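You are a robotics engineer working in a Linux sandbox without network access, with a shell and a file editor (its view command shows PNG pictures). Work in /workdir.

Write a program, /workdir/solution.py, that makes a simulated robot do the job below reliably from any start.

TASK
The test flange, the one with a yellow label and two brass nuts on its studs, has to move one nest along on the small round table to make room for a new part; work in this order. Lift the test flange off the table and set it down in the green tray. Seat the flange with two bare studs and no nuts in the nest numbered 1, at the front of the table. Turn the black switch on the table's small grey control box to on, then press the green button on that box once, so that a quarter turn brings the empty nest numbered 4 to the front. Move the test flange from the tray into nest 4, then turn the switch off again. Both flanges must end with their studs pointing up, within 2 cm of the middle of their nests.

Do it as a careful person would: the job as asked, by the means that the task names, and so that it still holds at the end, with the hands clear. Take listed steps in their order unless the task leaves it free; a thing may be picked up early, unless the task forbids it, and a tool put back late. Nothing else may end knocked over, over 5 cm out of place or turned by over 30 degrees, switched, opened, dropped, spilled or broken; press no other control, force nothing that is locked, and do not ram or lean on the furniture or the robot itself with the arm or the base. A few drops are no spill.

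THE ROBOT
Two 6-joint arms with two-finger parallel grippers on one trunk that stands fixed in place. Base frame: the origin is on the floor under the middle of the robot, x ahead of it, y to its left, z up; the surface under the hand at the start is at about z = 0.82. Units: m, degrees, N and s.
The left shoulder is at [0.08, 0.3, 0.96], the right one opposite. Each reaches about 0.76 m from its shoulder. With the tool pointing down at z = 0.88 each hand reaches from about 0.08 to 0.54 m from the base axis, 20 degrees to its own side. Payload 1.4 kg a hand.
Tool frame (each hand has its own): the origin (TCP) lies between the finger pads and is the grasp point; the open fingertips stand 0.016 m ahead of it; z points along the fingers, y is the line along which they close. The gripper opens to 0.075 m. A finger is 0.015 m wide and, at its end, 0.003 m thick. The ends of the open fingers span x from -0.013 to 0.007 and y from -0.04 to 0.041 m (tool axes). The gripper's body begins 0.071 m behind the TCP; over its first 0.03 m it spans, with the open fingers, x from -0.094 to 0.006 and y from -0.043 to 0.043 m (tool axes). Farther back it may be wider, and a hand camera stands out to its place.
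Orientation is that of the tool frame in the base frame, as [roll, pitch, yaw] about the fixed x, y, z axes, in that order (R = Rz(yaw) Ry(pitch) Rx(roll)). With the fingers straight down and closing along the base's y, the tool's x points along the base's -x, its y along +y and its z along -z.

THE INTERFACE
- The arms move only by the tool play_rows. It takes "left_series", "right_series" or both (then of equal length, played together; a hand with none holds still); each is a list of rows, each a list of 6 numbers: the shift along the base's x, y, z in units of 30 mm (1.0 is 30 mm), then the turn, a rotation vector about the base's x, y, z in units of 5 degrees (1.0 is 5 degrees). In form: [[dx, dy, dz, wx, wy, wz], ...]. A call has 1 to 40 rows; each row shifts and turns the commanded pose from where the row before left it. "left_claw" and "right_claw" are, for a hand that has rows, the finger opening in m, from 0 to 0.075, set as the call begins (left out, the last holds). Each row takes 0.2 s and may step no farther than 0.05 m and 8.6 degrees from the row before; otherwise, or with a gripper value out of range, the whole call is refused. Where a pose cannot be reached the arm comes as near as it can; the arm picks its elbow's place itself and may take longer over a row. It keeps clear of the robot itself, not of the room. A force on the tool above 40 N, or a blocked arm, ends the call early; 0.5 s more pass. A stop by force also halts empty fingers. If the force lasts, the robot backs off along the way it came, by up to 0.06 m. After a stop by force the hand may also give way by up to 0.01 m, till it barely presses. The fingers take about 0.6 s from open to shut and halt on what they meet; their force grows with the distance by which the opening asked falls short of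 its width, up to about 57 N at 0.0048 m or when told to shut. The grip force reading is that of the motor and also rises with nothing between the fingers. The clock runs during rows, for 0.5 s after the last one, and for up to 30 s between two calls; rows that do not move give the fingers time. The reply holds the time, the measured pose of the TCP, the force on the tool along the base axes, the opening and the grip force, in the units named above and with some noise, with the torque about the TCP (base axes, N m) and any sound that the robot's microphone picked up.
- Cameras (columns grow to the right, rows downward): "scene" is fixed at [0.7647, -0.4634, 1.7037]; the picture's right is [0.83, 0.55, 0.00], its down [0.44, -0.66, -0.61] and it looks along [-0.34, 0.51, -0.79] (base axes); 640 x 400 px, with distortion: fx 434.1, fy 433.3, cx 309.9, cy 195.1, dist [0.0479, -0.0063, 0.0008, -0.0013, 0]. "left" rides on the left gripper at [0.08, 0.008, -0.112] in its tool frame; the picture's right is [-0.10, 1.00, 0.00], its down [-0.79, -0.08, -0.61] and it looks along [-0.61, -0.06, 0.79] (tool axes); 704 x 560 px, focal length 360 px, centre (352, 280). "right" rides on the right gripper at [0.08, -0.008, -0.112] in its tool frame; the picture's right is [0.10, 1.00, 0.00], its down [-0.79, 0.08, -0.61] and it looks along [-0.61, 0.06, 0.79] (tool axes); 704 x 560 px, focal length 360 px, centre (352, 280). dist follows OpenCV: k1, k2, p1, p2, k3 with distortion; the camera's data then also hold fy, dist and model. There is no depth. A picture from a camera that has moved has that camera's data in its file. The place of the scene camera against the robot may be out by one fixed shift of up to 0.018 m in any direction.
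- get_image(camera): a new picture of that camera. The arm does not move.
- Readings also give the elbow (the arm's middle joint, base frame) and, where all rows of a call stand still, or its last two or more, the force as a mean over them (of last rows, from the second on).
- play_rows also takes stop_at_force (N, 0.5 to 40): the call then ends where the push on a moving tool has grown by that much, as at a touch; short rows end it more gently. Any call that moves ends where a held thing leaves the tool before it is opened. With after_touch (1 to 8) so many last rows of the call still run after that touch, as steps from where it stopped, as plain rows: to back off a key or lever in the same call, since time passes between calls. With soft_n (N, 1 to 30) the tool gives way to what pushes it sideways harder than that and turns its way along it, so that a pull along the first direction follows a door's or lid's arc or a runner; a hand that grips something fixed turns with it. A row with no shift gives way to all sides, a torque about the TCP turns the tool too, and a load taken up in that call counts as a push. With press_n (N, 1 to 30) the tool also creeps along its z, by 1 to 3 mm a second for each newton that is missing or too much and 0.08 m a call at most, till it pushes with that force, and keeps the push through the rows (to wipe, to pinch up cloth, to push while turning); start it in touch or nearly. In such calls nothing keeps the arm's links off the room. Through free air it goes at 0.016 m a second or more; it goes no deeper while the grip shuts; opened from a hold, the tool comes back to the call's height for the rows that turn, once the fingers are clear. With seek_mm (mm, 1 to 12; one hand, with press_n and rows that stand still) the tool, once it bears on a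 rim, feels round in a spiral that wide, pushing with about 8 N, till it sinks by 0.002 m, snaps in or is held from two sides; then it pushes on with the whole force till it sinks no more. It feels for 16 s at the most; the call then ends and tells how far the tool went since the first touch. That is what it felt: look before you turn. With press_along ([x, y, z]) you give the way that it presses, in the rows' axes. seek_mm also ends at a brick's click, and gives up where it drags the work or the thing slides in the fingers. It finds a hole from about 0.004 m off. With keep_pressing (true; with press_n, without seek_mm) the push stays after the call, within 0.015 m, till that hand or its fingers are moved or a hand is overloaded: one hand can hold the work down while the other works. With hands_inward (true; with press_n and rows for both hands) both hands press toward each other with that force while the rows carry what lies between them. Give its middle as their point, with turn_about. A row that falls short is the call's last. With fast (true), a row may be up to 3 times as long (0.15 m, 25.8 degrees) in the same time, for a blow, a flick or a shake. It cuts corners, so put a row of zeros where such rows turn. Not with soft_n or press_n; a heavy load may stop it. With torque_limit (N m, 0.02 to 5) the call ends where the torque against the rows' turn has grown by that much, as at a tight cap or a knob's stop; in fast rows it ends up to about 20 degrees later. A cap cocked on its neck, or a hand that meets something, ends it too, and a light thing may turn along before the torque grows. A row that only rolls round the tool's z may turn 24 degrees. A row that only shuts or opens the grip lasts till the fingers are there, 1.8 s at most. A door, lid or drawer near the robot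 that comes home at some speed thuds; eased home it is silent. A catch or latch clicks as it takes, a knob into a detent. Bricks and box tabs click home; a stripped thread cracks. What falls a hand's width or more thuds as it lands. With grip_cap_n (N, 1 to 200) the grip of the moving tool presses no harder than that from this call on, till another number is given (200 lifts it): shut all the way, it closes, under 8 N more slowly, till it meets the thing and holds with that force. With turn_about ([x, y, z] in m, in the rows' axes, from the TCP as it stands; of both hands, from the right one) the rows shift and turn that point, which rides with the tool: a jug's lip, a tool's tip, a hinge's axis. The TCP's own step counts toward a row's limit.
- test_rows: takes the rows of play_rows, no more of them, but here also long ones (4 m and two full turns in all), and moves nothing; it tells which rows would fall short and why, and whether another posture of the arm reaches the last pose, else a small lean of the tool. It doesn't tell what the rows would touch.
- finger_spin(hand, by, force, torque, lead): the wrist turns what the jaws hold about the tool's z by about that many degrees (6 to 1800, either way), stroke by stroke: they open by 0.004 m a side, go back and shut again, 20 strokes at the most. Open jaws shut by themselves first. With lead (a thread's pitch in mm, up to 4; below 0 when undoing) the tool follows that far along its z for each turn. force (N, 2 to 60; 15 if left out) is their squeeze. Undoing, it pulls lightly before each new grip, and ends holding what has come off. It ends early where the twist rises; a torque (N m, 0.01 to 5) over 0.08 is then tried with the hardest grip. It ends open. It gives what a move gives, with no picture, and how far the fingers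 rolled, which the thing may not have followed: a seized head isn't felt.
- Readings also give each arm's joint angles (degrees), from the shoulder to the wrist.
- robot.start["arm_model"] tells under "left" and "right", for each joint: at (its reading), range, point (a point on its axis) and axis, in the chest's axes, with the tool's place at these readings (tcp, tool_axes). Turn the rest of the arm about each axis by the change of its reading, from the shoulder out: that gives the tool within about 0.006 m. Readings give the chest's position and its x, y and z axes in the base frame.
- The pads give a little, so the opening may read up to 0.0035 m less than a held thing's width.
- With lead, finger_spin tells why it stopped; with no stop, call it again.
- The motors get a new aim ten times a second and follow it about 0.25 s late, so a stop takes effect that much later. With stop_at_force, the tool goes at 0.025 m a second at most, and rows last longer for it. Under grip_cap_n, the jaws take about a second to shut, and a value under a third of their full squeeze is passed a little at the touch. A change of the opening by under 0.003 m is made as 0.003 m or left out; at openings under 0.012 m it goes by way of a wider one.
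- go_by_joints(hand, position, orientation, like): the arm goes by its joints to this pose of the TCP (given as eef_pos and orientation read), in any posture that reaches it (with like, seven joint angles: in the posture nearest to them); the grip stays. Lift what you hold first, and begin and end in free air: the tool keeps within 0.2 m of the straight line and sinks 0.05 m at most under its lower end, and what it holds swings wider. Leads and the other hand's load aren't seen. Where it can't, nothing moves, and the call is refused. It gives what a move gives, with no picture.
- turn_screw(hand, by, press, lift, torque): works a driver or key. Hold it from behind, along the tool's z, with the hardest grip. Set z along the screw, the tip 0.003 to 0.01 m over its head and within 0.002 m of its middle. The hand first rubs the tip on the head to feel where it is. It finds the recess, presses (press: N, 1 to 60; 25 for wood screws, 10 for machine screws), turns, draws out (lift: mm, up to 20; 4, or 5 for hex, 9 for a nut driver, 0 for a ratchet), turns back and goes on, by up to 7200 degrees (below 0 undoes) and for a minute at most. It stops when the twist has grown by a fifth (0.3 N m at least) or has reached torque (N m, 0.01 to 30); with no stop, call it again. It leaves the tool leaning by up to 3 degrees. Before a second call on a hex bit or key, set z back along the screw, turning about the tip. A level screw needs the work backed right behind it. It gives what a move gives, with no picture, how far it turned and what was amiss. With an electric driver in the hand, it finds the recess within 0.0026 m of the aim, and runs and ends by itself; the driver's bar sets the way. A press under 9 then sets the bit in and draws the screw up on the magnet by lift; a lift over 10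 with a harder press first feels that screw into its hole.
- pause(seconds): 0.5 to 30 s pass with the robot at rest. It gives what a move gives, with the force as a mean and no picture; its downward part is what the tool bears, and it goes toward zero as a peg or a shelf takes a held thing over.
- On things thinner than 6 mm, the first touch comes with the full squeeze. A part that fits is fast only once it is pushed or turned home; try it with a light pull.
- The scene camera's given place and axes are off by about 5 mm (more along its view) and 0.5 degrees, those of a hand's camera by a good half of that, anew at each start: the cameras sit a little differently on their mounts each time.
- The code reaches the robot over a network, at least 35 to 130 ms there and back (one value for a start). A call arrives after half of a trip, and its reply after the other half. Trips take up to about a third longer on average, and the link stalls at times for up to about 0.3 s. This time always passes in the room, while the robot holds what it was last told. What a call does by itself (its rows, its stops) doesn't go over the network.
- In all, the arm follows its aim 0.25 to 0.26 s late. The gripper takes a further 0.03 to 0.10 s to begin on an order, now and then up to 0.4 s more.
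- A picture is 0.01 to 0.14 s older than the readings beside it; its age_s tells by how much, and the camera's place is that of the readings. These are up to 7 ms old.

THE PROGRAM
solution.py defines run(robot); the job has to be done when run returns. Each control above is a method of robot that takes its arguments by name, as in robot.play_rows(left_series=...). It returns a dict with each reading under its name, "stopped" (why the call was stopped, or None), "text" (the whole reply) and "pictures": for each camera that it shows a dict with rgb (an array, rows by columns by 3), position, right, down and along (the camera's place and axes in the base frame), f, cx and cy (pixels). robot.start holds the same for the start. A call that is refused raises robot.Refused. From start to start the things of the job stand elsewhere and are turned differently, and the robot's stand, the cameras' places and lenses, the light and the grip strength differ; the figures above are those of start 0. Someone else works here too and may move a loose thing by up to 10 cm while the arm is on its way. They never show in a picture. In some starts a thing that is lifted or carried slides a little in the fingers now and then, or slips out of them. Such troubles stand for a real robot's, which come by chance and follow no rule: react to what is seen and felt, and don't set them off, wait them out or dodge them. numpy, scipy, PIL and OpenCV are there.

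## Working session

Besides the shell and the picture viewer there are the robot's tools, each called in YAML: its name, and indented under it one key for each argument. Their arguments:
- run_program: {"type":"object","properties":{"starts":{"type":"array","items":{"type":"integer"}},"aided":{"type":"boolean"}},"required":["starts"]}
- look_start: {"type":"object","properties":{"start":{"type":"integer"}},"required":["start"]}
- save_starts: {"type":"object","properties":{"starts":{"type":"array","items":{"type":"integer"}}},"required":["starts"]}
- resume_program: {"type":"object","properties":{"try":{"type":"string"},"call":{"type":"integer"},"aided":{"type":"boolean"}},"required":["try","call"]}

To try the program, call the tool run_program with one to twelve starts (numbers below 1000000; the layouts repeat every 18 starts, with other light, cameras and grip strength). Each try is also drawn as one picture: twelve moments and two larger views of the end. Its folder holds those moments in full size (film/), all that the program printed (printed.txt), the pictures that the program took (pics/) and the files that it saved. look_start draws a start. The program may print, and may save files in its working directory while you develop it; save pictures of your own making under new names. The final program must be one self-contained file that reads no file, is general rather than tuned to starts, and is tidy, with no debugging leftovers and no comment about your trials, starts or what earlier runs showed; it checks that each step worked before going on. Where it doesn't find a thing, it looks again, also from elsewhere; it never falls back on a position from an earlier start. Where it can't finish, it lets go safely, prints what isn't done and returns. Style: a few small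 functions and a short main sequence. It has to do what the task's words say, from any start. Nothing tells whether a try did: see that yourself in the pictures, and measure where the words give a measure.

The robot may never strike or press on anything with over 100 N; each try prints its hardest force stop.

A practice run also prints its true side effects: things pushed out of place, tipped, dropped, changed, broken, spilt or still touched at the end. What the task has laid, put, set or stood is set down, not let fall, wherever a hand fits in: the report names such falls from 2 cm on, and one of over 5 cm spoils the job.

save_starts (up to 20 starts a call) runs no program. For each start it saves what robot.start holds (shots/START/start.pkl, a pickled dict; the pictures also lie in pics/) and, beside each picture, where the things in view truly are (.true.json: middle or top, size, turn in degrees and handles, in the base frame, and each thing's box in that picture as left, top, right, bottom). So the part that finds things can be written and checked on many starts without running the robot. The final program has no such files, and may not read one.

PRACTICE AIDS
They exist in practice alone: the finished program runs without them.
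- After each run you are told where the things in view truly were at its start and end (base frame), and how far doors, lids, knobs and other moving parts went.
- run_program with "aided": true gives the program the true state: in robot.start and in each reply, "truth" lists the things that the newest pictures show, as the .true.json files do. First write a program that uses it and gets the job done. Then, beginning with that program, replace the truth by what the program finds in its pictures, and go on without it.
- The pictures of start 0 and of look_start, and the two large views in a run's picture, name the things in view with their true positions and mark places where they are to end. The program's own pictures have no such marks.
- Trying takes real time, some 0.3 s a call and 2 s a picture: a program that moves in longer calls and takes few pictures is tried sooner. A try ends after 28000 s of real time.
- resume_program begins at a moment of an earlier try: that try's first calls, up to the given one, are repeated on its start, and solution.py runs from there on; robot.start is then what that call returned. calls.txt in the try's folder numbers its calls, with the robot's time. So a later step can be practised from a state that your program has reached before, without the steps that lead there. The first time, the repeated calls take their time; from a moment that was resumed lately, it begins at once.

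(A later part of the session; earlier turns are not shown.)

```bash
cd /workdir/runs; grep -v errors 015_start55/log.txt | sed -n '/NOTE dropped #176/,/#250 /p' | grep -v "span=42\|views\|park\|settle\|picture\|table_model" | cut -c1-150; grep -c "picture" 015_start57/log.txt
```

```text
NOTE dropped #176 off=5
#177 r t=437 fingers<let_go<transfer to=[610 -44 993] h=15 l=63 err=[-1.1  0.1 -9.9] [-0.4  0.8  0. ] op=40.0   
#178 r t=438 move<let_go<transfer to=[ 610  -44 1063] h=15 l=63 err=[  2.7   1.4 -10.2] [-0.2  0.4 -0.1] op=40.0   
     bare@180 span=15 [638.9  -4.6 888.5] yaw -117.9 tilt 0.5 n=1 moved=[ 4. -4.  1.] q=[0.39 0.39 0.38] shown=0.06
#184 r t=461 move<travel<pick_up to=[492 -48 903] h=27 l=57 err=[2.5 1.4 4.4] [ 0.3 -0.5  0.3] op=40.0   
     bare@186 span=15 [521.7  15.1 820.1] yaw 88.1 tilt 0.7 n=1 moved=[3. 4. 1.] q=[0.74 0.74 0.74] shown=1.00
#187 r t=464 move<travel<pick_up to=[516 -32 886] h=20 l=57 err=[-1.4 -2.7  0.7] [-0.4  0.2  0.1] op=40.0   
#188 r t=465 move<descend<pick_up to=[516 -32 852] h=20 l=57 err=[3.3 1.3 5.3] [ 0.  -0.5  0.2] op=40.0   
#190 r t=468 fingers<shut_on<take_stud to=[516 -32 846] h=20 l=57 err=[-0.4 -0.1  0.5] [0.  0.2 0. ] op=8.5   
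NOTE #191 t=470 move<lift<pick_up stopped in row 10 (right hand): the held thing left the tool; the comm
  TRUE bare [508 -45 838] yaw -74.0 tilt 1
#192 go_by_joints recover<move<lift None
#192 r t=471 move<lift<pick_up to=[526 -27 989] h=20 l=61 err=[ -0.9  -1.1 -11.6] [-0.6  1.   0.1] op=0.0 EARLY  
#193 r t=472 fingers<let_go<transfer to=[526 -27 989] h=20 l=61 err=[ -0.8  -0.8 -11.1] [-0.6  1.   0.1] op=40.0   
#194 r t=474 move<let_go<transfer to=[ 526  -27 1059] h=20 l=61 err=[  3.9   0.7 -10. ] [-0.4  0.7 -0. ] op=40.0   
     bare@196 span=15 [532.1  19.8 820. ] yaw 88.2 tilt 0.0 n=1 moved=[0. 0. 0.] q=[0. 0. 0.] shown=0.00
#202 r t=502 move<travel<pick_up to=[ 497 -105  903] h=37 l=58 err=[5.9 1.  6. ] [ 0.3 -0.3 -0.6] op=40.0   
     bare@204 span=15 [512.6 -39.9 818.8] yaw 105.8 tilt 0.6 n=1 moved=[ 4.  3. -3.] q=[0.76 0.76 0.76] shown=1.00
#205 r t=505 move<travel<pick_up to=[522 -87 885] h=37 l=58 err=[-0.6 -0.6  1.1] [0.1 0.3 0.1] op=40.0   
#206 r t=506 move<descend<pick_up to=[522 -87 851] h=37 l=58 err=[2.8 0.1 6.8] [ 0.3 -0.4  0.1] op=40.0   
#208 r t=508 fingers<shut_on<take_stud to=[522 -87 845] h=37 l=58 err=[ 0.6 -0.6  0.2] [ 0.1 -0.2 -0.1] op=8.5   
NOTE #209 t=511 move<lift<pick_up stopped in row 8 (right hand): the held thing left the tool; the comma
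  TRUE bare [501 -54 837] yaw -69.0 tilt 0
#210 go_by_joints recover<move<lift None
#210 r t=512 move<lift<pick_up to=[529 -85 940] h=37 l=61 err=[ -2.1  -1.  -12.3] [-0.4  1.2  0.1] op=0.0 EARLY  
#211 r t=513 fingers<let_go<transfer to=[529 -85 940] h=37 l=61 err=[-1.4 -0.7 -9.5] [-0.3  1.   0. ] op=40.0   
#212 r t=515 move<let_go<transfer to=[ 529  -85 1010] h=37 l=61 err=[-0.5 -1.7 -9.7] [-0.3  1.  -0.1] op=40.0   
     bare@214 span=15 [517.9 -38.6 820. ] yaw 106.0 tilt 0.0 n=1 moved=[0. 0. 0.] q=[0. 0. 0.] shown=0.00
#218 r t=536 move<travel<pick_up to=[ 495 -116  903] h=43 l=57 err=[-0.4  1.1  8. ] [-0.1 -0.3 -0.2] op=40.0   
     bare@220 span=15 [505.8 -52.5 818.6] yaw 110.1 tilt 0.6 n=1 moved=[ 6.  1. -2.] q=[0.75 0.75 0.75] shown=1.00
#221 r t=540 move<travel<pick_up to=[519 -99 885] h=43 l=57 err=[-2.9 -1.2  1.7] [-0.4  0.2  0.4] op=40.0   
#222 r t=541 move<descend<pick_up to=[519 -99 851] h=43 l=57 err=[ 1.9 -0.1  5.1] [-0.2 -0.5  0.4] op=40.0   
  TRUE bare [502 -56 837] yaw -68.0 tilt 0
#225 r t=544 fingers<shut_on<take_stud to=[519 -99 845] h=43 l=57 err=[-0.3 -0.3 -0.7] [ 0.2 -0.  -0.3] op=8.5   
NOTE #226 t=547 move<lift<pick_up stopped in row 10 (right hand): the held thing left the tool; the comm
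  TRUE bare [ 522 -137  841] yaw -51.0 tilt 4
  TRUE bare [ 522 -138  837] yaw -50.0 tilt 0
#227 go_by_joints recover<move<lift None
#227 r t=548 move<lift<pick_up to=[524 -96 981] h=43 l=59 err=[ -1.   -0.6 -10.6] [-0.4  1.  -0. ] op=0.0 EARLY  
#228 r t=549 fingers<let_go<transfer to=[524 -96 981] h=43 l=59 err=[ -0.8  -0.9 -10.7] [-0.4  1.  -0. ] op=40.0   
#229 r t=551 move<let_go<transfer to=[ 524  -96 1051] h=43 l=59 err=[-0.9 -1.  -8.4] [-0.3  0.7 -0.1] op=40.0   
     bare@231 span=15 [510.5 -50.4 820. ] yaw 110.4 tilt 0.0 n=1 moved=[0. 0. 0.] q=[0. 0. 0.] shown=0.00
#235 r t=573 move<travel<pick_up to=[ 534 -197  903] h=54 l=59 err=[2.5 0.7 6.1] [-0.2 -0.5 -0.1] op=40.0   
     bare@237 span=15 [ 525.9 -140.1  817.8] yaw 129.4 tilt 1.1 n=1 moved=[ 4. -3. -3.] q=[0.75 0.75 0.75] shown=1.00
#238 r t=578 move<travel<pick_up to=[ 552 -178  884] h=40 l=57 err=[1.5 1.4 6. ] [ 0.1 -0.7  0.3] op=40.0   
#239 r t=579 move<descend<pick_up to=[ 552 -178  850] h=40 l=57 err=[1.8 0.7 6. ] [-0.  -0.6  0.1] op=40.0   
  TRUE bare [ 524 -139  837] yaw -50.0 tilt 0
#241 r t=581 fingers<shut_on<take_stud to=[ 552 -178  844] h=40 l=57 err=[-0.2 -0.3  0.8] [-0.   0.2  0. ] op=8.7   
  TRUE bare [ 524 -139  939] yaw -50.0 tilt 1
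#242 r t=584 move<lift<pick_up to=[ 552 -178  960] h=40 l=57 err=[ -0.4   0.1 -10.2] [-0.   1.2 -0. ] op=8.7   
  TRUE bare [690  19 945] yaw -89.0 tilt 5
#243 r t=586 move<travel<carry to=[682 -19 952] h=0 l=63 err=[ 0.7 -2.4  4.2] [-0.1 -0.1  0.5] op=8.7   
#244 l t=589 move<travel<hanging to=[ 544  164 1000] h=-43 l=30 err=[1.  3.3 3.7] [0.2 0.  0.5] op=74.5   
     bare@246 span=18 [691.   24.1 930.7] yaw 90.9 tilt 4.6 n=1 moved=[ 2. -0.  1.] q=[0.61 0.61 0.54] shown=1.00
  TRUE bare [691  18 937] yaw -90.0 tilt 5
#247 r t=592 move<travel<carry to=[680 -19 946] h=-1 l=63 err=[ 1.9 -2.8  2.4] [-0.1  0.3  0.3] op=8.7   
  TRUE bare [689  18 917] yaw -90.0 tilt 5
#248 r t=593 move<seat_in_nest<transfer to=[680 -19 928] h=-1 l=63 err=[ 0.6 -2.5  0.5] [-0.3  0.7  0.3] op=8.7   
  TRUE bare [688  20 910] yaw -90.0 tilt 6
  TRUE bare [688  21 914] yaw -90.0 tilt 5
80
```

```bash
cd /workdir/dev; cat build.sh; wc -l s1_geom.py s2_vis.py s3_arm.py s4_cell.py s5_task.py; cat s1_geom.py s3_arm.py
```

```text
#!/bin/bash
cd /workdir/dev; cat s1_geom.py s2_vis.py s3_arm.py s4_cell.py s5_task.py > clean.py
if [ "$1" == clean ]; then cp clean.py ../solution.py; else cat clean.py shim.py $1 > ../solution.py; fi
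python3 -c "import ast;ast.parse(open('../solution.py').read())"
  256 s1_geom.py
  154 s2_vis.py
  202 s3_arm.py
  350 s4_cell.py
  312 s5_task.py
 1274 total
"""Moves the test flange one nest along on the round table and seats the bare flange in its place.

Things are found by fitting their outlines to the edges in a picture. The round table is the common
landmark for the three cameras. The arms are soft, so each aim allows for the load on the hand.
"""
from copy import copy
from dataclasses import dataclass
from functools import partial
from itertools import product

import cv2
import numpy as np
from numpy.linalg import inv, norm
from scipy.spatial import ConvexHull
from scipy.spatial.transform import Rotation

BENCH, TRAY_FLOOR, TRAY_RIM, BOX_TOP, TABLE_TOP = 0.82, 0.823, 0.86, 0.86, 0.888
TABLE_RADIUS, NEST_RADIUS = 0.19, 0.128
TRAY_HALF = np.array([0.13, 0.095])
STUD, STUD_TOP, STUD_WIDTH = 0.046, 0.034, 0.0084
BUTTON = np.array([0.0, -0.061, 0.009])
OFF, ON = 45.0, -45.0
TRAVEL_HEIGHT, TURNING_HEIGHT = 0.96, 1.02
LEAST_BEND, EASY_BEND = 21.0, 32.0
OPEN, AJAR = 0.075, 0.04
TIP, PINCH = np.array([0.006, 0, 0.016]), np.array([0.006, 0, 0.009])  # points on the fingers' lower edge


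class Stuck(Exception):
    """A step cannot be finished."""


# ---------------------------------------------------------------- poses (4 x 4, single or stacked)

def pose(p=(0, 0, 0), R=np.eye(3)):
    T = np.zeros(np.broadcast_shapes(np.shape(p)[:-1], np.shape(R)[:-2]) + (4, 4))
    T[..., :3, :3], T[..., :3, 3], T[..., 3, 3] = R, p, 1
    return T


def turn(axes, angles):
    return Rotation.from_euler(axes, angles, degrees=True).as_matrix()


def unit(v):
    return v / norm(v, axis=-1, keepdims=True)


def dot(a, b):
    return (a * b).sum(-1, keepdims=True)


def flat(x, y, z, yaw=0.0):
    return pose((x, y, z), turn("z", yaw))


def hand_pose(p, heading, lean):
    """Fingers down and then leaned outward toward the heading, closing level."""
    return pose(p, turn("ZY", np.stack(np.broadcast_arrays(heading, 180.0 - np.asarray(lean)), -1)))


def apply(T, X):
    return np.asarray(X, float) @ np.swapaxes(T[..., :3, :3], -1, -2) + (T[:3, 3] if T.ndim == 2 else T[:, None, :3, 3])


def nudge(T, d):
    """The pose shifted by d[:3] and turned on the spot by the rotation vector d[3:]."""
    return pose(T[..., :3, 3] + d[..., :3], Rotation.from_rotvec(d[..., 3:]).as_matrix() @ T[..., :3, :3])


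def gap(A, B):
    return np.r_[A[:3, 3] - B[:3, 3], Rotation.from_matrix(A[:3, :3] @ B[:3, :3].T).as_rotvec()]


def lifted(T, dz):
    return pose((0, 0, dz)) @ T


def backed(T, distance):
    return T @ pose((0, 0, -distance))


def turned(T, yaws):
    """The pose turned on the spot about the upright by each of the yaws."""
    return nudge(T, np.radians(np.outer(yaws, np.eye(6)[5])))


def apart(A, B):
    return norm(A[:2, 3] - B[:2, 3])


def yaw_of(T):
    return np.degrees(np.arctan2(T[1, 0], T[0, 0]))


def tilt_of(T):
    return np.degrees(np.arccos(np.clip(T[2, 2], -1, 1)))


def spread(across, height, tilt, yaw):
    return np.r_[across, across, height, np.radians([tilt, tilt, yaw])]


# ---------------------------------------------------------------- outlines
# An edge is a row of point (3), direction (3) and sign (1: darker on its left, -1: lighter, 0: either).
# A model gives the edges of a thing that show from an eye point, both in the thing's own frame.

def circle(x, y, r, n=72):
    a = np.arange(n) * 2 * np.pi / n
    return np.c_[x + r * np.cos(a), y + r * np.sin(a)]


def oblong(x, y, length, width, yaw=0.0):
    corners = np.array([[-1, -1, 0], [1, -1, 0], [1, 1, 0], [-1, 1, 0]]) * [length / 2, width / 2, 0]
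    return apply(flat(x, y, 0, yaw), corners)[:, :2]


def hull(*parts):
    points = np.vstack(parts)
    return points[ConvexHull(points).vertices]


def prism(xy, *heights):
    return np.vstack([np.c_[xy, np.full(len(xy), z)] for z in heights])


def loop(xy, z, step, sign=1):
    xy = np.vstack([xy, xy[:1]])
    s = np.r_[0, np.cumsum(norm(np.diff(xy, axis=0), axis=1))]
    n = max(4, round(s[-1] / step))
    at = (np.arange(n) + 0.5) * s[-1] / n
    a, b = (np.c_[np.interp(at + e, s, xy[:, 0]), np.interp(at + e, s, xy[:, 1])] for e in (-1e-4, 1e-4))
    return np.c_[(a + b) / 2, np.full(n, z), (b - a) / norm(b - a, axis=1)[:, None], np.zeros(n), np.full(n, sign)]


def placed(T, edges):
    return np.c_[apply(T, edges[:, :3]), edges[:, 3:6] @ T[:3, :3].T, edges[:, 6]]


def side(edges, eye, way, least=0.0):
    """The part of a loop that faces the eye (way 1) or faces away from it (way -1)."""
    to = eye[:2] - edges[:, :2]
    return edges[way * (to[:, 0] * edges[:, 4] - to[:, 1] * edges[:, 3]) > least * norm(to, axis=1)]


def uprights(xy, heights, eye, sign=1):
    """The left and right borders of an upright prism."""
    to = xy - eye[:2]
    ahead = to.mean(0)
    bearing = to @ [ahead[1], -ahead[0]] / (to @ ahead)
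    return np.array([[*xy[i], z, 0, 0, k, sign] for k, i in ((1, bearing.argmax()), (-1, bearing.argmin())) for z in heights])


def not_behind(edges, eye, x, radius, height):
    """The edges that a post at (x, 0) does not hide."""
    ray = eye - edges[:, :3]
    t = (([x, 0] - edges[:, :2]) * ray[:, :2]).sum(1) / (ray[:, :2] ** 2).sum(1)
    near = edges[:, :3] + t[:, None] * ray
    return edges[(t < 0) | (norm(near[:, :2] - [x, 0], axis=1) > radius) | (near[:, 2] > height)]


PLATE = hull(circle(0, 0, 0.0355), circle(STUD, 0, 0.0127), circle(-STUD, 0, 0.0127))
FLANGE = np.vstack([prism(PLATE, 0, 0.006)] + [prism(circle(x, 0, 0.004, 8), STUD_TOP) for x in (STUD, -STUD)])
FINGER = np.array([[-0.035, 0.002, -0.014], [-0.0064, 0.0006, 0.016], [0.006, 0.0006, 0.016],
                   [0.006, 0.0031, 0.016], [0.006, 0.006, -0.004], [0.006, 0.015, -0.03]])


def resting(R):
    """The poses of a flange that is turned by R and touches the height zero."""
    return pose((R[..., 2, :] @ FLANGE.T).min(-1)[..., None] * [0, 0, -1], R)


def flange_model(eye, nuts):
    return top_model(eye, nuts) if eye[2] > 0.003 else underside_model(eye, nuts)


def top_model(eye, nuts):
    close, bore = norm(eye) < 0.25, circle(0, 0, 0.0238)
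    floor = side(loop(bore, 0, 0.005, -1), eye, -1, 0.5)
    floor = floor[norm(floor[:, :2] + (eye[:2] - floor[:, :2]) * 0.006 / max(eye[2], 0.007), axis=1) < 0.024]
    plate = [floor, side(loop(circle(0, 0, 0.0244), 0.006, 0.005, 0), eye, 1),
             side(loop(PLATE, 0.0058, 0.005, 0), eye, -1), side(loop(PLATE, 0.0004, 0.005, 0 if close else 1), eye, 1)]
    if close:
        plate += [side(loop(PLATE, 0.0052, 0.005, -1), eye, 1, 0.2), side(loop(bore, 0.0042, 0.005), eye, -1, 0.3)]
    plate, posts = np.vstack(plate), []
    for x in (STUD, -STUD):
        plate = not_behind(plate, eye, x, 0.006, STUD_TOP)
        posts += [uprights(circle(x, 0, 0.0047), np.arange(0.017 if nuts else 0.010, 0.0315, 0.002 if close else 0.004), eye, 0),
                  side(loop(circle(x, 0, 0.0038), STUD_TOP + 0.0004, 0.002, 0), eye, -1, 0.3)]
        if nuts:
            plate, nut = not_behind(plate, eye, x, 0.011, 0.016), circle(x, 0, 0.0097, 6)
            posts += [side(loop(nut, 0.0062, 0.0032), eye, 1, 0.2), uprights(nut, (0.008, 0.010, 0.012), eye)]
            if close:
                posts.append(side(loop(nut, 0.014, 0.0032, -1), eye, 1, 0.2))
    return np.vstack([plate] + posts)


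def underside_model(eye, nuts):
    plate = [side(loop(PLATE, 0.0003, 0.005, 0), eye, -1), side(loop(PLATE, 0.0056, 0.005, 0), eye, 1),
             side(loop(circle(0, 0, 0.0244), 0.0002, 0.005, 0), eye, 1)]
    beyond = [side(loop(circle(0, 0, 0.0238), 0.0056, 0.005, 0), eye, -1, 0.5)]
    for x in (STUD, -STUD):
        beyond += [uprights(circle(x, 0, 0.0047), np.arange(0.016 if nuts else 0.008, 0.0325, 0.003), eye, 0),
                   side(loop(circle(x, 0, 0.004), STUD_TOP, 0.003, 0), eye, 1, 0.3)]
        if nuts:
            beyond.append(uprights(circle(x, 0, 0.009), (0.008, 0.012), eye, 0))
    beyond = np.vstack(beyond)
    crossing = beyond[:, :2] + (eye[:2] - beyond[:, :2]) * (beyond[:, 2:3] - 0.003) / (beyond[:, 2:3] - eye[2])
    sides = ConvexHull(PLATE).equations
    clear = (norm(crossing, axis=1) < 0.0235) | ((crossing @ sides[:, :2].T + sides[:, 2]).max(1) > 0.002)
    return np.vstack(plate + [beyond[clear]])


def ring_model(eye):
    """The dark ring that shows in an empty nest."""
    return np.vstack([loop(circle(0, 0, 0.034), 0, 0.006), loop(circle(0, 0, 0.024), 0, 0.006, -1)])


def table_model(eye):
    quarter = [loop(oblong(-0.066, 0, 0.022, 0.022), 0, 0.0055)]
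    for a, b in product((1, -1), repeat=2):
        quarter.append(loop(oblong(a * 0.029 - NEST_RADIUS, b * 0.038, 0.007, 0.028, a * b * 29), 0.001, 0.007))
    quarters = [placed(flat(0, 0, 0, yaw), np.vstack(quarter)) for yaw in (0, 90, 180, 270)]
    return np.vstack(quarters + [loop(circle(0, 0, TABLE_RADIUS, 180), -0.0005, 0.012, 0), loop(circle(0, 0, 0.03), 0.001, 0.008)])


def tray_model(eye):
    rim, foot = (hull(*[circle(x, y, 0.014) for x, y in oblong(0, 0, *(2 * TRAY_HALF - less))]) for less in (0.029, 0.037))
    return np.vstack([side(loop(rim, TRAY_RIM - BENCH, 0.008), eye, -1), side(loop(foot, 0, 0.008), eye, 1)])


def box_model(eye):
    """Display, labels, button and the foot of the switch, about the axis of the switch."""
    button = circle(*BUTTON[:2], 0.0108)
    return np.vstack([loop(oblong(0.0533, -0.0272, 0.0196, 0.0888), 0, 0.005),
                      loop(oblong(-0.0265, 0, 0.0104, 0.046), 0, 0.006, -1),
                      loop(oblong(-0.0223, BUTTON[1], 0.0104, 0.042), 0, 0.006, -1),
                      side(loop(button, 0.0083, 0.003), eye, -1), side(loop(button, 0.0016, 0.003), eye, 1),
                      side(loop(circle(0, 0, 0.0133), 0.002, 0.003), eye, 1)])


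def blade_model(eye):
    blade = hull(oblong(0, 0, 0.0307, 0.0045), oblong(0, 0, 0.0272, 0.008))
    return np.vstack([side(loop(blade, 0.0233, 0.002), eye, -1), uprights(blade, np.linspace(0.012, 0.021, 6), eye),
                      loop(oblong(0.0076, 0, 0.0107, 0.0027), 0.025, 0.0015, -1)])


def fingers_model(eye):
    edges = []
    for k in (1, -1):
        corners = (FINGER + [0, OPEN / 2, 0]) * [1, k, 1]
        for a, b, n in zip(corners, corners[1:], (10, 4, 2, 7, 8)):
            edges += [[*(a + (i + 0.5) / n * (b - a)), *((b - a) / norm(b - a)), -k] for i in range(n)]
    return np.array(edges)


# ---------------------------------------------------------------- one arm

STIFFNESS = np.array([80, 80, 80, 10, 10, 10])  # N m per rad, from the shoulder to the tool's roll
FINGER_HULL = np.vstack([FINGER, [[0.007, 0.034, -0.058], [-0.075, 0.002, -0.058], [-0.075, 0.034, -0.058]]])
BODY_HULL = np.array(list(product((0.007, -0.094), (-0.075, 0.075), (-0.058, -0.085))))


class Arm:
    """Poses are those of the fingers in the room. They differ from what the motors read by self.errors:
    an angle for each joint, then a small shift and turn of the tool, learnt from looking at the round table."""

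    def __init__(self, robot, hand, readings):
        self.robot, self.hand, self.readings = robot, hand, readings
        self.errors, self.load = np.zeros(12), None
        self.doubt = np.diag(np.r_[np.radians([0.7, 1.3, 1.8, 2.2, 2, 2.5]), spread(0.002, 0.003, 0.3, 0.3)] ** 2)
        self.aim = self.target = self.read()
        model = readings["arm_model"][hand]
        points = np.array(model["point"]) + readings["chest position"]
        axis = np.array(model["axis"][5])
        wrist = points[5] + (points[6] - points[5]) @ axis * axis
        self.base = np.r_[points[0, :2], points[1, 2]]
        self.links = [norm(b - a) for a, b in zip([self.base, *points[[1, 3, 4]]], [*points[[1, 3, 4]], wrist])]
        self.wrist = np.array(model["tool_axes"]) @ (wrist - model["tcp"] - readings["chest position"])
        picture = robot.start["pictures"][hand]
        mount = inv(self.read()) @ camera_pose(picture)
        fingers = View(picture, mount).refine(fingers_model, np.eye(4), np.eye(4), spread(0.003, 0.003, 0.3, 0.3), 9)
        self.lens = inv(fingers.pose) @ mount if fingers.support > 0.5 else mount

    def reading(self, name):
        return self.readings[f"{self.hand}_{name}"]

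    def read(self):
        return pose(self.reading("eef_pos"), turn("xyz", self.reading("orientation")))

    def holds(self):
        return self.reading("opening") > 0.003

    def shut_on(self, width):
        """Shuts the fingers; true if they meet something of that width."""
        self.fingers(0.0)
        return abs(self.reading("opening") - width) < 0.0031

    def bearing(self, p):
        return np.degrees(np.arctan2(p[..., 1] - self.base[1], p[..., 0] - self.base[0]))

    def posture(self, read):
        """For poses as read: the elbow's bend in degrees (0 where a joint is at its limit), and how the tool
        shifts and turns with each of the twelve errors."""
        offset, upper, fore, hand = self.links
        R, up = read[..., :3, :3], np.array([0.0, 0.0, 1.0])
        wrist, z = read[..., :3, 3] + R @ self.wrist, R[..., 2]
        out = unit((wrist - self.base) * [1, 1, 0])
        across = np.cross(up, out)
        link = unit(z - dot(z, across) * across)
        shoulder, knuckle, swing = self.base + offset * out, wrist - hand * link, np.cross(across, link)
        u, h = dot(knuckle - shoulder, out), dot(knuckle - shoulder, up)
        bend = np.arccos(((u ** 2 + h ** 2 - upper ** 2 - fore ** 2) / (2 * upper * fore)).clip(-1, 1))
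        rise = np.arctan2(u, h) - np.arctan2(fore * np.sin(bend), upper + fore * np.cos(bend))
        elbow = shoulder + upper * (np.sin(rise) * out + np.cos(rise) * up)
        pitch = np.degrees(np.pi - np.arctan2(dot(link, out), -dot(link, up)) - rise - bend) - 13.75
        free = (bend < 2.7) & (np.abs(pitch) < 83) & (np.abs(dot(z, across)) < 0.9) & (dot(swing, R[..., 0]) > -0.2) & (u > 0.03)
        joints = [(self.base, up + 0 * z), (shoulder, across), (elbow, across), (knuckle, across), (wrist, swing), (wrist, z)]
        columns = [(np.cross(axis, read[..., :3, 3] - pivot), axis) for pivot, axis in joints]
        columns += [(R[..., i], 0 * z) for i in range(3)] + [(0 * z, R[..., i]) for i in range(3)]
        return (np.degrees(bend) * free)[..., 0], np.stack([np.concatenate(column, -1) for column in columns], -1)

    def truly(self, read):
        return nudge(read, self.posture(read)[1] @ self.errors)

    def tool(self):
        return self.truly(self.read())

    def as_read(self, T):
        read = T
        for _ in range(3):
            read = nudge(T, -self.posture(read)[1] @ self.errors)
        return read

    def bend(self, T):
        return self.posture(self.as_read(T))[0]

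    def reaches(self, T):
        """With the elbow nearly straight, the arm misses its aims and friction reads as a large force."""
        return self.bend(T) > LEAST_BEND

    def raised(self, T, height):
        """The pose raised to at least that height, and drawn back as far as the arm's reach asks."""
        back = np.arange(0, 0.1, 0.003)[:, None] * unit(np.r_[self.base[:2] - T[:2, 3], 0])
        poses = pose(back) @ lifted(T, max(0.0, height - T[2, 3]))
        return poses[self.reaches(poses).argmax()]

    def over(self, T, height=0.055):
        return self.raised(T, T[2, 3] + height)

    def aim_for(self, T):
        """The pose to command so that the joints give way to T under the load (upward force, point on the tool)."""
        read = self.as_read(T)
        if self.load is None:
            return read
        force, J = np.array([0, 0, self.load[0]]), self.posture(read)[1][:, :6]
        return nudge(read, -J @ (np.r_[force, np.cross(T[:3, :3] @ self.load[1], force)] @ J / STIFFNESS))

    def play(self, aims, step=0.03, claw=None, rest=0):
        """Runs the commanded pose through the aims; false if the move ended early."""
        rows = []
        for aim in aims:
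            d = gap(aim, self.aim)
            n = int(np.ceil(max(norm(d[:3]) / step, norm(d[3:]) / (3.5 * step), 1e-9)))
            rows += [list(np.r_[d[:3] / 0.03, np.degrees(d[3:]) / 5] / n)] * n
            self.aim = aim
        rows += [[0.0] * 6] * rest
        grip = {} if claw is None else {f"{self.hand}_claw": claw}
        for first in range(0, len(rows), 40):
            self.readings.update(self.robot.play_rows(**{f"{self.hand}_series": rows[first:first + 40]}, **grip))
            if self.readings["stopped"] or "out of reach" in self.readings["text"]:
                self.recover()
                return False
        return True

    def recover(self):
        """After a move that ended early, commands a known pose a little above the hand."""
        if not self.holds():
            self.load = None
        self.target = self.raised(self.tool(), self.tool()[2, 3] + 0.015)
        self.aim = self.aim_for(self.target)
        angles = Rotation.from_matrix(self.aim[:3, :3]).as_euler("xyz", degrees=True)
        try:
            self.readings.update(self.robot.go_by_joints(hand=self.hand, position=list(self.aim[:3, 3]), orientation=list(angles),
                                                         like=self.reading("joint angles")))
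        except self.robot.Refused:
            self.target = self.tool()
            self.aim = self.aim_for(self.target)

    def move(self, *targets, **how):
        self.target = targets[-1]
        return self.play([self.aim_for(T) for T in targets], **how)

    def travel(self, T, **how):
        """Goes to T by way of the travel height, unless it is close by."""
        near = norm(gap(T, self.target) * [1, 1, 0, 0.15, 0.15, 0.15]) < 0.045
        return self.move(*([] if near else [self.raised(U, TRAVEL_HEIGHT) for U in (self.target, T)]), T, **how)

    def settle(self, across=0.002, height=0.002):
        """Takes out what friction has left between the hand and its target, harder where the hand sticks."""
        last = np.inf
        for _ in range(6):
            d = gap(self.target, self.tool())
            if norm(d[:2]) < across and abs(d[2]) < height:
                break
            last, d[2] = d[2], d[2] * (1.6 if abs(d[2] - last) < 0.001 else 0.85)
            aim = nudge(self.aim, d)
            if norm(gap(aim, self.aim_for(self.target))[:3]) > 0.035 or not self.play([aim]):
                return False
        return True

    def descend(self, T, **within):
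        """Comes down to T from above; the hand may overshoot, so the last bit is left to settling."""
        if not self.move(lifted(T, 0.006), step=0.012):
            return False
        self.target = T
        return self.settle(**within)

    def fingers(self, opening):
        return self.play([], claw=opening, rest=3)

    def look(self):
        """A view from the hand's camera, taken with the hand at rest and with the gripper masked."""
        self.play([], rest=1)
        picture = self.robot.get_image(camera=self.hand)["pictures"][self.hand]
        finger = FINGER_HULL + [0, self.reading("opening") / 2, 0]
        view = View(picture, self.lens).without([finger, finger * [1, -1, 1], BODY_HULL])
        view.T = self.tool() @ self.lens
        return view

    def correct(self, view, seen, true, across=0.0007):
        """Refines the errors so that a landmark appears where it truly is; gives where it appears then."""
        tool, target = view.T @ inv(self.lens), self.as_read(self.target)
        read, local, before = self.as_read(tool), inv(tool) @ seen, self.errors
        H = self.posture(read)[1]
        H[:3] += np.cross(H[3:].T, true[:3, 3] - read[:3, 3]).T
        self.doubt[6:, 6:] += np.diag(spread(0.001, 0.001, 0.1, 0.1) ** 2)
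        gain = self.doubt @ H.T @ inv(H @ self.doubt @ H.T + np.diag(spread(across, 0.0007, 0.25, 0.25) ** 2))
        for _ in range(3):
            self.errors = before + gain @ (gap(true, self.truly(read) @ local) + H @ (self.errors - before))
        self.doubt -= gain @ H @ self.doubt
        view.T, self.target = self.truly(read) @ self.lens, self.truly(target)
        return self.truly(read) @ local

    def vantage(self, p, distance, height, lean, swing=0.0):
        """A pose from which the hand's camera sees the point p, leaned further and drawn back as the arm's reach asks."""
        heading = self.bearing(p) + swing
        spot = np.r_[p[:2] - distance * turn("z", heading)[:2, 0], height]
        back, leans = np.array(list(product(np.arange(0, 0.25, 0.01), np.arange(lean, 60, 2.0)))).T
        poses = hand_pose(spot + np.outer(back, unit((self.base - spot) * [1, 1, 0])), heading, leans)
        return poses[(self.bend(poses) > EASY_BEND).argmax()]

    def park(self):
        home = hand_pose([0.33, 1.1 * self.base[1], 1.02], 0, 25)
        if norm(gap(home, self.target)) > 0.03:
            self.travel(home, claw=OPEN)
```

```bash
cd /workdir/dev; cat s5_task.py
```

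```text
# ---------------------------------------------------------------- moving a flange

def find_again(cell, arm, flange, first_views=()):
    near = flange.pose
    try:
        flange.pose = cell.find(flange.name, partial(cell.seek_stray, flange=flange, near=near), near, first_views)
    except Stuck:
        flange.pose = cell.find(flange.name, partial(cell.seek_leaning, flange=flange, near=near), near)
    cell.other_arm(arm).park()


def look_for(cell, arm, flange):
    """Updates the flange's pose from where the hand is, or else from elsewhere; true if it had not moved."""
    view, before = arm.look(), flange.pose
    if cell.floor_at(before) == TABLE_TOP:
        cell.align(arm, view)
    elif cell.floor_at(before) == TRAY_FLOOR:
        cell.check_tray(view)
    seen = cell.spot_flange(view, flange, before)
    if seen is None:
        find_again(cell, arm, flange, [view])
    else:
        flange.pose = seen
    return apart(flange.pose, before) < 0.012


def let_go(arm):
    arm.load = None
    arm.fingers(AJAR)
    arm.move(arm.over(arm.target, 0.07), step=0.02)


def take_stud(arm, grip):
    """Shuts the fingers on a stud, a little higher each time that they meet its nut instead."""
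    for rise in (0.0, 0.003, 0.006):
        if rise:
            arm.fingers(AJAR)
            arm.target = lifted(grip, rise)
            arm.settle(height=0.001)
        if arm.shut_on(STUD_WIDTH):
            return True
        if arm.reading("opening") < STUD_WIDTH:
            break
    return False


def lift(cell, arm, flange, height):
    """Lifts the gripped flange, first drawing it out from under the round table; gives its pose in the hand."""
    grip, held = arm.target, inv(arm.tool()) @ flange.pose
    under = TABLE_RADIUS + 0.008 - norm(apply(flange.pose, FLANGE)[:, :2] - cell.table[:2, 3], axis=1).min()
    out = unit((flange.pose - cell.table)[:3, 3] * [1, 1, 0]) * max(0.0, under) * (cell.floor_at(flange.pose) < TABLE_TOP)
    clear = pose(out) @ lifted(grip, 0.012 - 0.008 * out.any())
    arm.load = (-flange.weight, apply(held, [0, 0, 0.006]))
    arm.move(grip, clear, arm.raised(clear, max(height, grip[2, 3] + 0.045)), step=0.015)
    return held


def pick_up(cell, arm, flange):
    """Lifts the flange by a stud and gives its pose in the hand, or None if that did not work."""
    cell.other_arm(arm).park()
    grip = stud_grip(cell, arm, flange)
    if grip is None:
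        return put_right(cell, arm, flange)
    if not (arm.travel(arm.over(backed(grip, 0.03), 0.04), claw=AJAR) and look_for(cell, arm, flange)):
        return None
    grip = stud_grip(cell, arm, flange)
    if grip is None or not (arm.travel(arm.over(grip, 0.04), claw=AJAR) and arm.descend(grip)):
        return None
    if not take_stud(arm, grip):
        return let_go(arm)
    return lift(cell, arm, flange, TRAVEL_HEIGHT)


def planned(cell, arm, flange, held, places):
    """The hand's pose at the best of the places; if it reaches none, at the place that the flange came from."""
    cost, place = best_place(cell, arm, flange, held, places)
    return place if np.isfinite(cost) else flange.pose @ inv(held)


def carry(arm, T):
    """True if the flange has come to T and is still in the hand."""
    return any(arm.holds() and arm.travel(T, step=0.025) for _ in range(3)) and arm.holds()


def ease_down(arm, place, stir):
    """Lowers the hand until the flange bears on what is under it, and slides it round by stir to let it drop in."""
    arm.move(place, step=0.01)
    if arm.holds():
        arm.load, pressed = None, lifted(place, -0.012)
        around = [pose((x, 1.7 * y, 0)) @ pressed for x, y in circle(0, 0, stir, 8)[[*range(8), 0]] if stir]
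        arm.move(pressed, *around, pressed, step=0.012)
        arm.move(lifted(place, arm.tool()[2, 3] - place[2, 3]), step=0.012)


def set_in_tray(cell, arm, flange, held):
    for _ in range(4):
        place = planned(cell, arm, flange, held, tray_places(cell))
        if not carry(arm, arm.raised(place, TRAVEL_HEIGHT - 0.01)) or cell.check_tray(arm.look()):
            break
    place = planned(cell, arm, flange, held, tray_places(cell))
    if carry(arm, arm.over(place)) and arm.move(lifted(place, 0.012), step=0.015):
        arm.settle(0.004, 0.006)
    if arm.holds():
        ease_down(arm, place, stir=0.0)
    return held


def hanging(cell, arm, flange, held):
    """The flange's pose in the hand as the other hand's camera sees it; along its line of sight that counts less."""
    watcher = cell.other_arm(arm)
    for swing in (20, 35):
        watcher.travel(watching_pose(cell, watcher, arm.target, swing), claw=OPEN)
        view, felt = watcher.look(), arm.tool() @ held
        if arm.holds() and cell.align(watcher, view):
            seen = first_good(view.search(flange.model, felt, spread(0.018, 0.014, 9, 12), slack=0.003, samples=60000), 0.47)
            if seen is not None:
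                sight = unit(seen[:3, 3] - view.T[:3, 3])
                doubt = (felt - seen)[:2, 3] @ sight[:2] / (sight[:2] @ sight[:2])
                return inv(arm.tool()) @ pose(np.clip(0.55 * doubt, -0.005, 0.005) * sight) @ seen
    return held


def seat_in_nest(cell, arm, flange, held):
    if carry(arm, arm.over(planned(cell, arm, flange, held, nest_places(cell)), 0.035)):
        held = hanging(cell, arm, flange, held)
    place = planned(cell, arm, flange, held, nest_places(cell))
    if carry(arm, arm.over(place, 0.03)) and arm.move(lifted(place, 0.012), step=0.012):
        arm.settle(0.0015, 0.004)
    if arm.holds():
        ease_down(arm, place, stir=0.006)
    return held


def put_right(cell, carrier, flange):
    """Takes a flange that the carrier cannot lift by a stud, with either hand, and sets it down where and how it can."""
    find_again(cell, carrier, flange)
    if stud_grip(cell, carrier, flange) is not None:
        return
    places = spare_places(cell, flange, carrier)
    plans = [(*best_grip(cell, arm, flange, grips, places), arm, grips)
             for arm in cell.arms for grips in (stud_grips(arm, flange), face_grips(), bore_grips())]
    _, grip, arm, grips = min(plans, key=lambda plan: plan[0])
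    if grip is None:
        raise Stuck(f"the {flange.name} lies where no hand can take it")
    cell.other_arm(arm).park()
    if arm.travel(backed(grip, 0.04), claw=grips.opening) and arm.settle(0.004, 0.004) and arm.move(grip, step=0.01):
        arm.settle(0.003, 0.003)
        if arm.shut_on(grips.width):
            turn_over(cell, arm, flange, places)
    arm.load = None
    arm.fingers(grips.opening)
    arm.move(backed(arm.target, 0.04), arm.over(backed(arm.target, 0.04), 0.06), step=0.012)
    find_again(cell, carrier, flange)


def turn_over(cell, arm, flange, places):
    """Brings the gripped flange to the best of the places, high up and by way of the middle of the wrist's range."""
    held = lift(cell, arm, flange, TURNING_HEIGHT)
    place = planned(cell, arm, flange, held, places)
    above = arm.raised(place, TURNING_HEIGHT)
    middle = (arm.target + above)[:3, 3] / 2
    arm.move(arm.raised(hand_pose(middle, arm.bearing(middle), 45), TURNING_HEIGHT), above)
    if carry(arm, lifted(place, 0.02)):
        arm.settle(0.004, 0.006)
        ease_down(arm, place, stir=0.0)
    flange.pose = flat(*place[:2, 3], BENCH)


def in_tray(cell, flange, strict):
    rim = apply(flange.pose, np.c_[PLATE, np.zeros(len(PLATE))])
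    return outside(cell.tray, TRAY_HALF, rim).max() < 0.003 and tilt_of(flange.pose) < 8


def in_nest(cell, flange, strict):
    """Strictly, the flange lies flat between the nest's blocks; else it is just well within what is asked."""
    if strict:
        return apart(flange.pose, cell.nest()) < 0.009 and tilt_of(flange.pose) < 1.6 and flange.pose[2, 3] < TABLE_TOP + 0.0025
    return apart(flange.pose, cell.nest()) < 0.015


def transfer(cell, arm, flange, set_down, arrived):
    """Moves the flange until it has been set down by the hand and the hand's camera shows it in its place."""
    settings = 0
    for _ in range(14):
        held = pick_up(cell, arm, flange)
        if held is None:
            continue
        held = set_down(cell, arm, flange, held)
        where, kept = arm.tool() @ held, arm.holds()
        flange.pose, settings = flat(*where[:2, 3], cell.floor_at(where), yaw_of(where)), settings + kept
        let_go(arm)
        look_for(cell, arm, flange)
        if kept and arrived(cell, flange, strict=settings < 3):
            return
    raise Stuck(f"the {flange.name} does not get to its place")


# ---------------------------------------------------------------- the control box

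def switch_angle(view, box):
    """Where the blade of the switch points, in degrees from the box's own ahead."""
    angles = np.arange(ON, OFF + 1, 3.0)
    return angles[np.argmax([view.support(blade_model, box @ flat(0, 0, 0, angle), 1.2)[0] for angle in angles])]


def look_at_switch(cell, arm):
    cell.other_arm(arm).park()
    for distance, swing in ((0.05, 0), (0.09, 15), (0.09, -15)):
        arm.travel(arm.vantage(apply(cell.box, BUTTON / 3), distance, BOX_TOP + 0.1, 30, swing), claw=OPEN)
        view = arm.look()
        if cell.check_box(view):
            return switch_angle(view, cell.box)
    raise Stuck("the hand does not see the control box")


def leaned(cell, arm, poses_at):
    """The poses, in the box's frame, at the least lean of the hand that leaves the elbow well bent."""
    options = [poses_at(lean) for lean in range(28, 62, 2)]
    bends = np.array([arm.bend(lifted(cell.box @ poses, 0.015)).min() for poses in options])
    if bends.max() < LEAST_BEND:
        raise Stuck("the control box is out of reach")
    return options[bends.clip(None, EASY_BEND).argmax()]


def hover_at_box(cell, arm, local, claw):
    """Brings the hand over a pose given in the box's frame and finds the box again from there."""
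    return arm.travel(arm.over(cell.box @ local), claw=claw) and cell.check_box(arm.look())


def set_switch(cell, goal):
    """Takes the blade of the switch between the fingers and swings the hand about its axis."""
    arm = cell.arm_for(cell.box)
    for _ in range(5):
        angle = look_at_switch(cell, arm)
        if abs(angle - goal) < 10:
            return
        arc = np.array([flat(0, 0, 0, a) for a in np.linspace(angle, goal + 1.5 * np.sign(goal), 13)])
        path = leaned(cell, arm, lambda lean: arc @ hand_pose([-0.003, 0, 0.013], 0, lean) @ pose(-TIP))
        if hover_at_box(cell, arm, path[0], 0.03) and arm.descend(cell.box @ path[0]):
            arm.fingers(0.0)
            if arm.holds():
                arm.move(*cell.box @ path[1:], step=0.025, rest=1)
            arm.fingers(0.03)
        arm.move(arm.over(arm.target), step=0.015)
    raise Stuck("the switch does not turn")


def press_button(cell, arm, force):
    """One stroke down and up with the tips of the shut fingers, begun well clear of the button."""
    heading = arm.bearing(cell.box[:3, 3]) - yaw_of(cell.box)
    local = leaned(cell, arm, lambda lean: hand_pose(BUTTON, heading, lean) @ pose(-TIP))
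    if hover_at_box(cell, arm, local, 0.0) and arm.descend(lifted(cell.box @ local, 0.02), height=0.004):
        top = cell.box @ local
        touch, arm.load = arm.aim_for(top), (force, TIP)
        arm.play([touch, arm.aim_for(lifted(top, -0.004))], step=0.008, rest=1)
        arm.load = None
        arm.move(top, arm.over(top), step=0.025)


def has_turned(cell, arm):
    """Whether the front nest is empty rather than holding the bare flange."""
    for distance, height in ((0.33, 1.02), (0.30, 1.05), (0.36, 1.0), (0.27, 1.04)):
        arm.travel(arm.vantage(cell.table[:3, 3], distance, height, 30), claw=OPEN, rest=8)
        view = arm.look()
        if cell.align(arm, view):
            if cell.spot_flange(view, cell.bare, cell.nest()) is not None:
                return False
            if view.support(ring_model, cell.nest(), 1.5)[0] > 0.5:
                return True
    raise Stuck("neither an empty nest nor the bare flange shows at the front of the round table")


def index_table(cell):
    arm = cell.arm_for(cell.box)
    for force in (5, 7, 9, 11):
        press_button(cell, arm, force)
        if has_turned(cell, cell.other_arm(arm)):
            cell.bare.pose = cell.nest(1)
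            return
        set_switch(cell, ON)
    raise Stuck("the round table does not turn")


# ---------------------------------------------------------------- the job

def check_flanges(cell):
    scene = cell.scene()
    for flange, nest in ((cell.test, cell.nest()), (cell.bare, cell.nest(1))):
        if apart(cell.find(flange.name, partial(cell.spot_flange, flange=flange, guess=nest), nest, [scene]), nest) > 0.02:
            raise Stuck(f"the {flange.name} is no longer in its nest")


def run(robot):
    cell = Cell(robot)
    steps = [
        ("find the things", cell.survey),
        ("test flange into the tray", lambda: transfer(cell, cell.arm_for(cell.tray), cell.test, set_in_tray, in_tray)),
        ("bare flange into nest 1", lambda: transfer(cell, cell.arm_for(cell.bare.pose), cell.bare, seat_in_nest, in_nest)),
        ("switch on", lambda: set_switch(cell, ON)),
        ("quarter turn", lambda: index_table(cell)),
        ("test flange into nest 4", lambda: transfer(cell, cell.arm_for(cell.tray), cell.test, seat_in_nest, in_nest)),
        ("switch off", lambda: set_switch(cell, OFF)),
        ("last check of both flanges", lambda: check_flanges(cell)),
    ]
    for done, (_, step) in enumerate(steps):
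        try:
            step()
        except (Stuck, robot.Refused) as why:
            print(f"Stopped: {why}. Not done: {', '.join(name for name, _ in steps[done:])}.")
            break
    for arm in cell.arms:
        arm.park()
```

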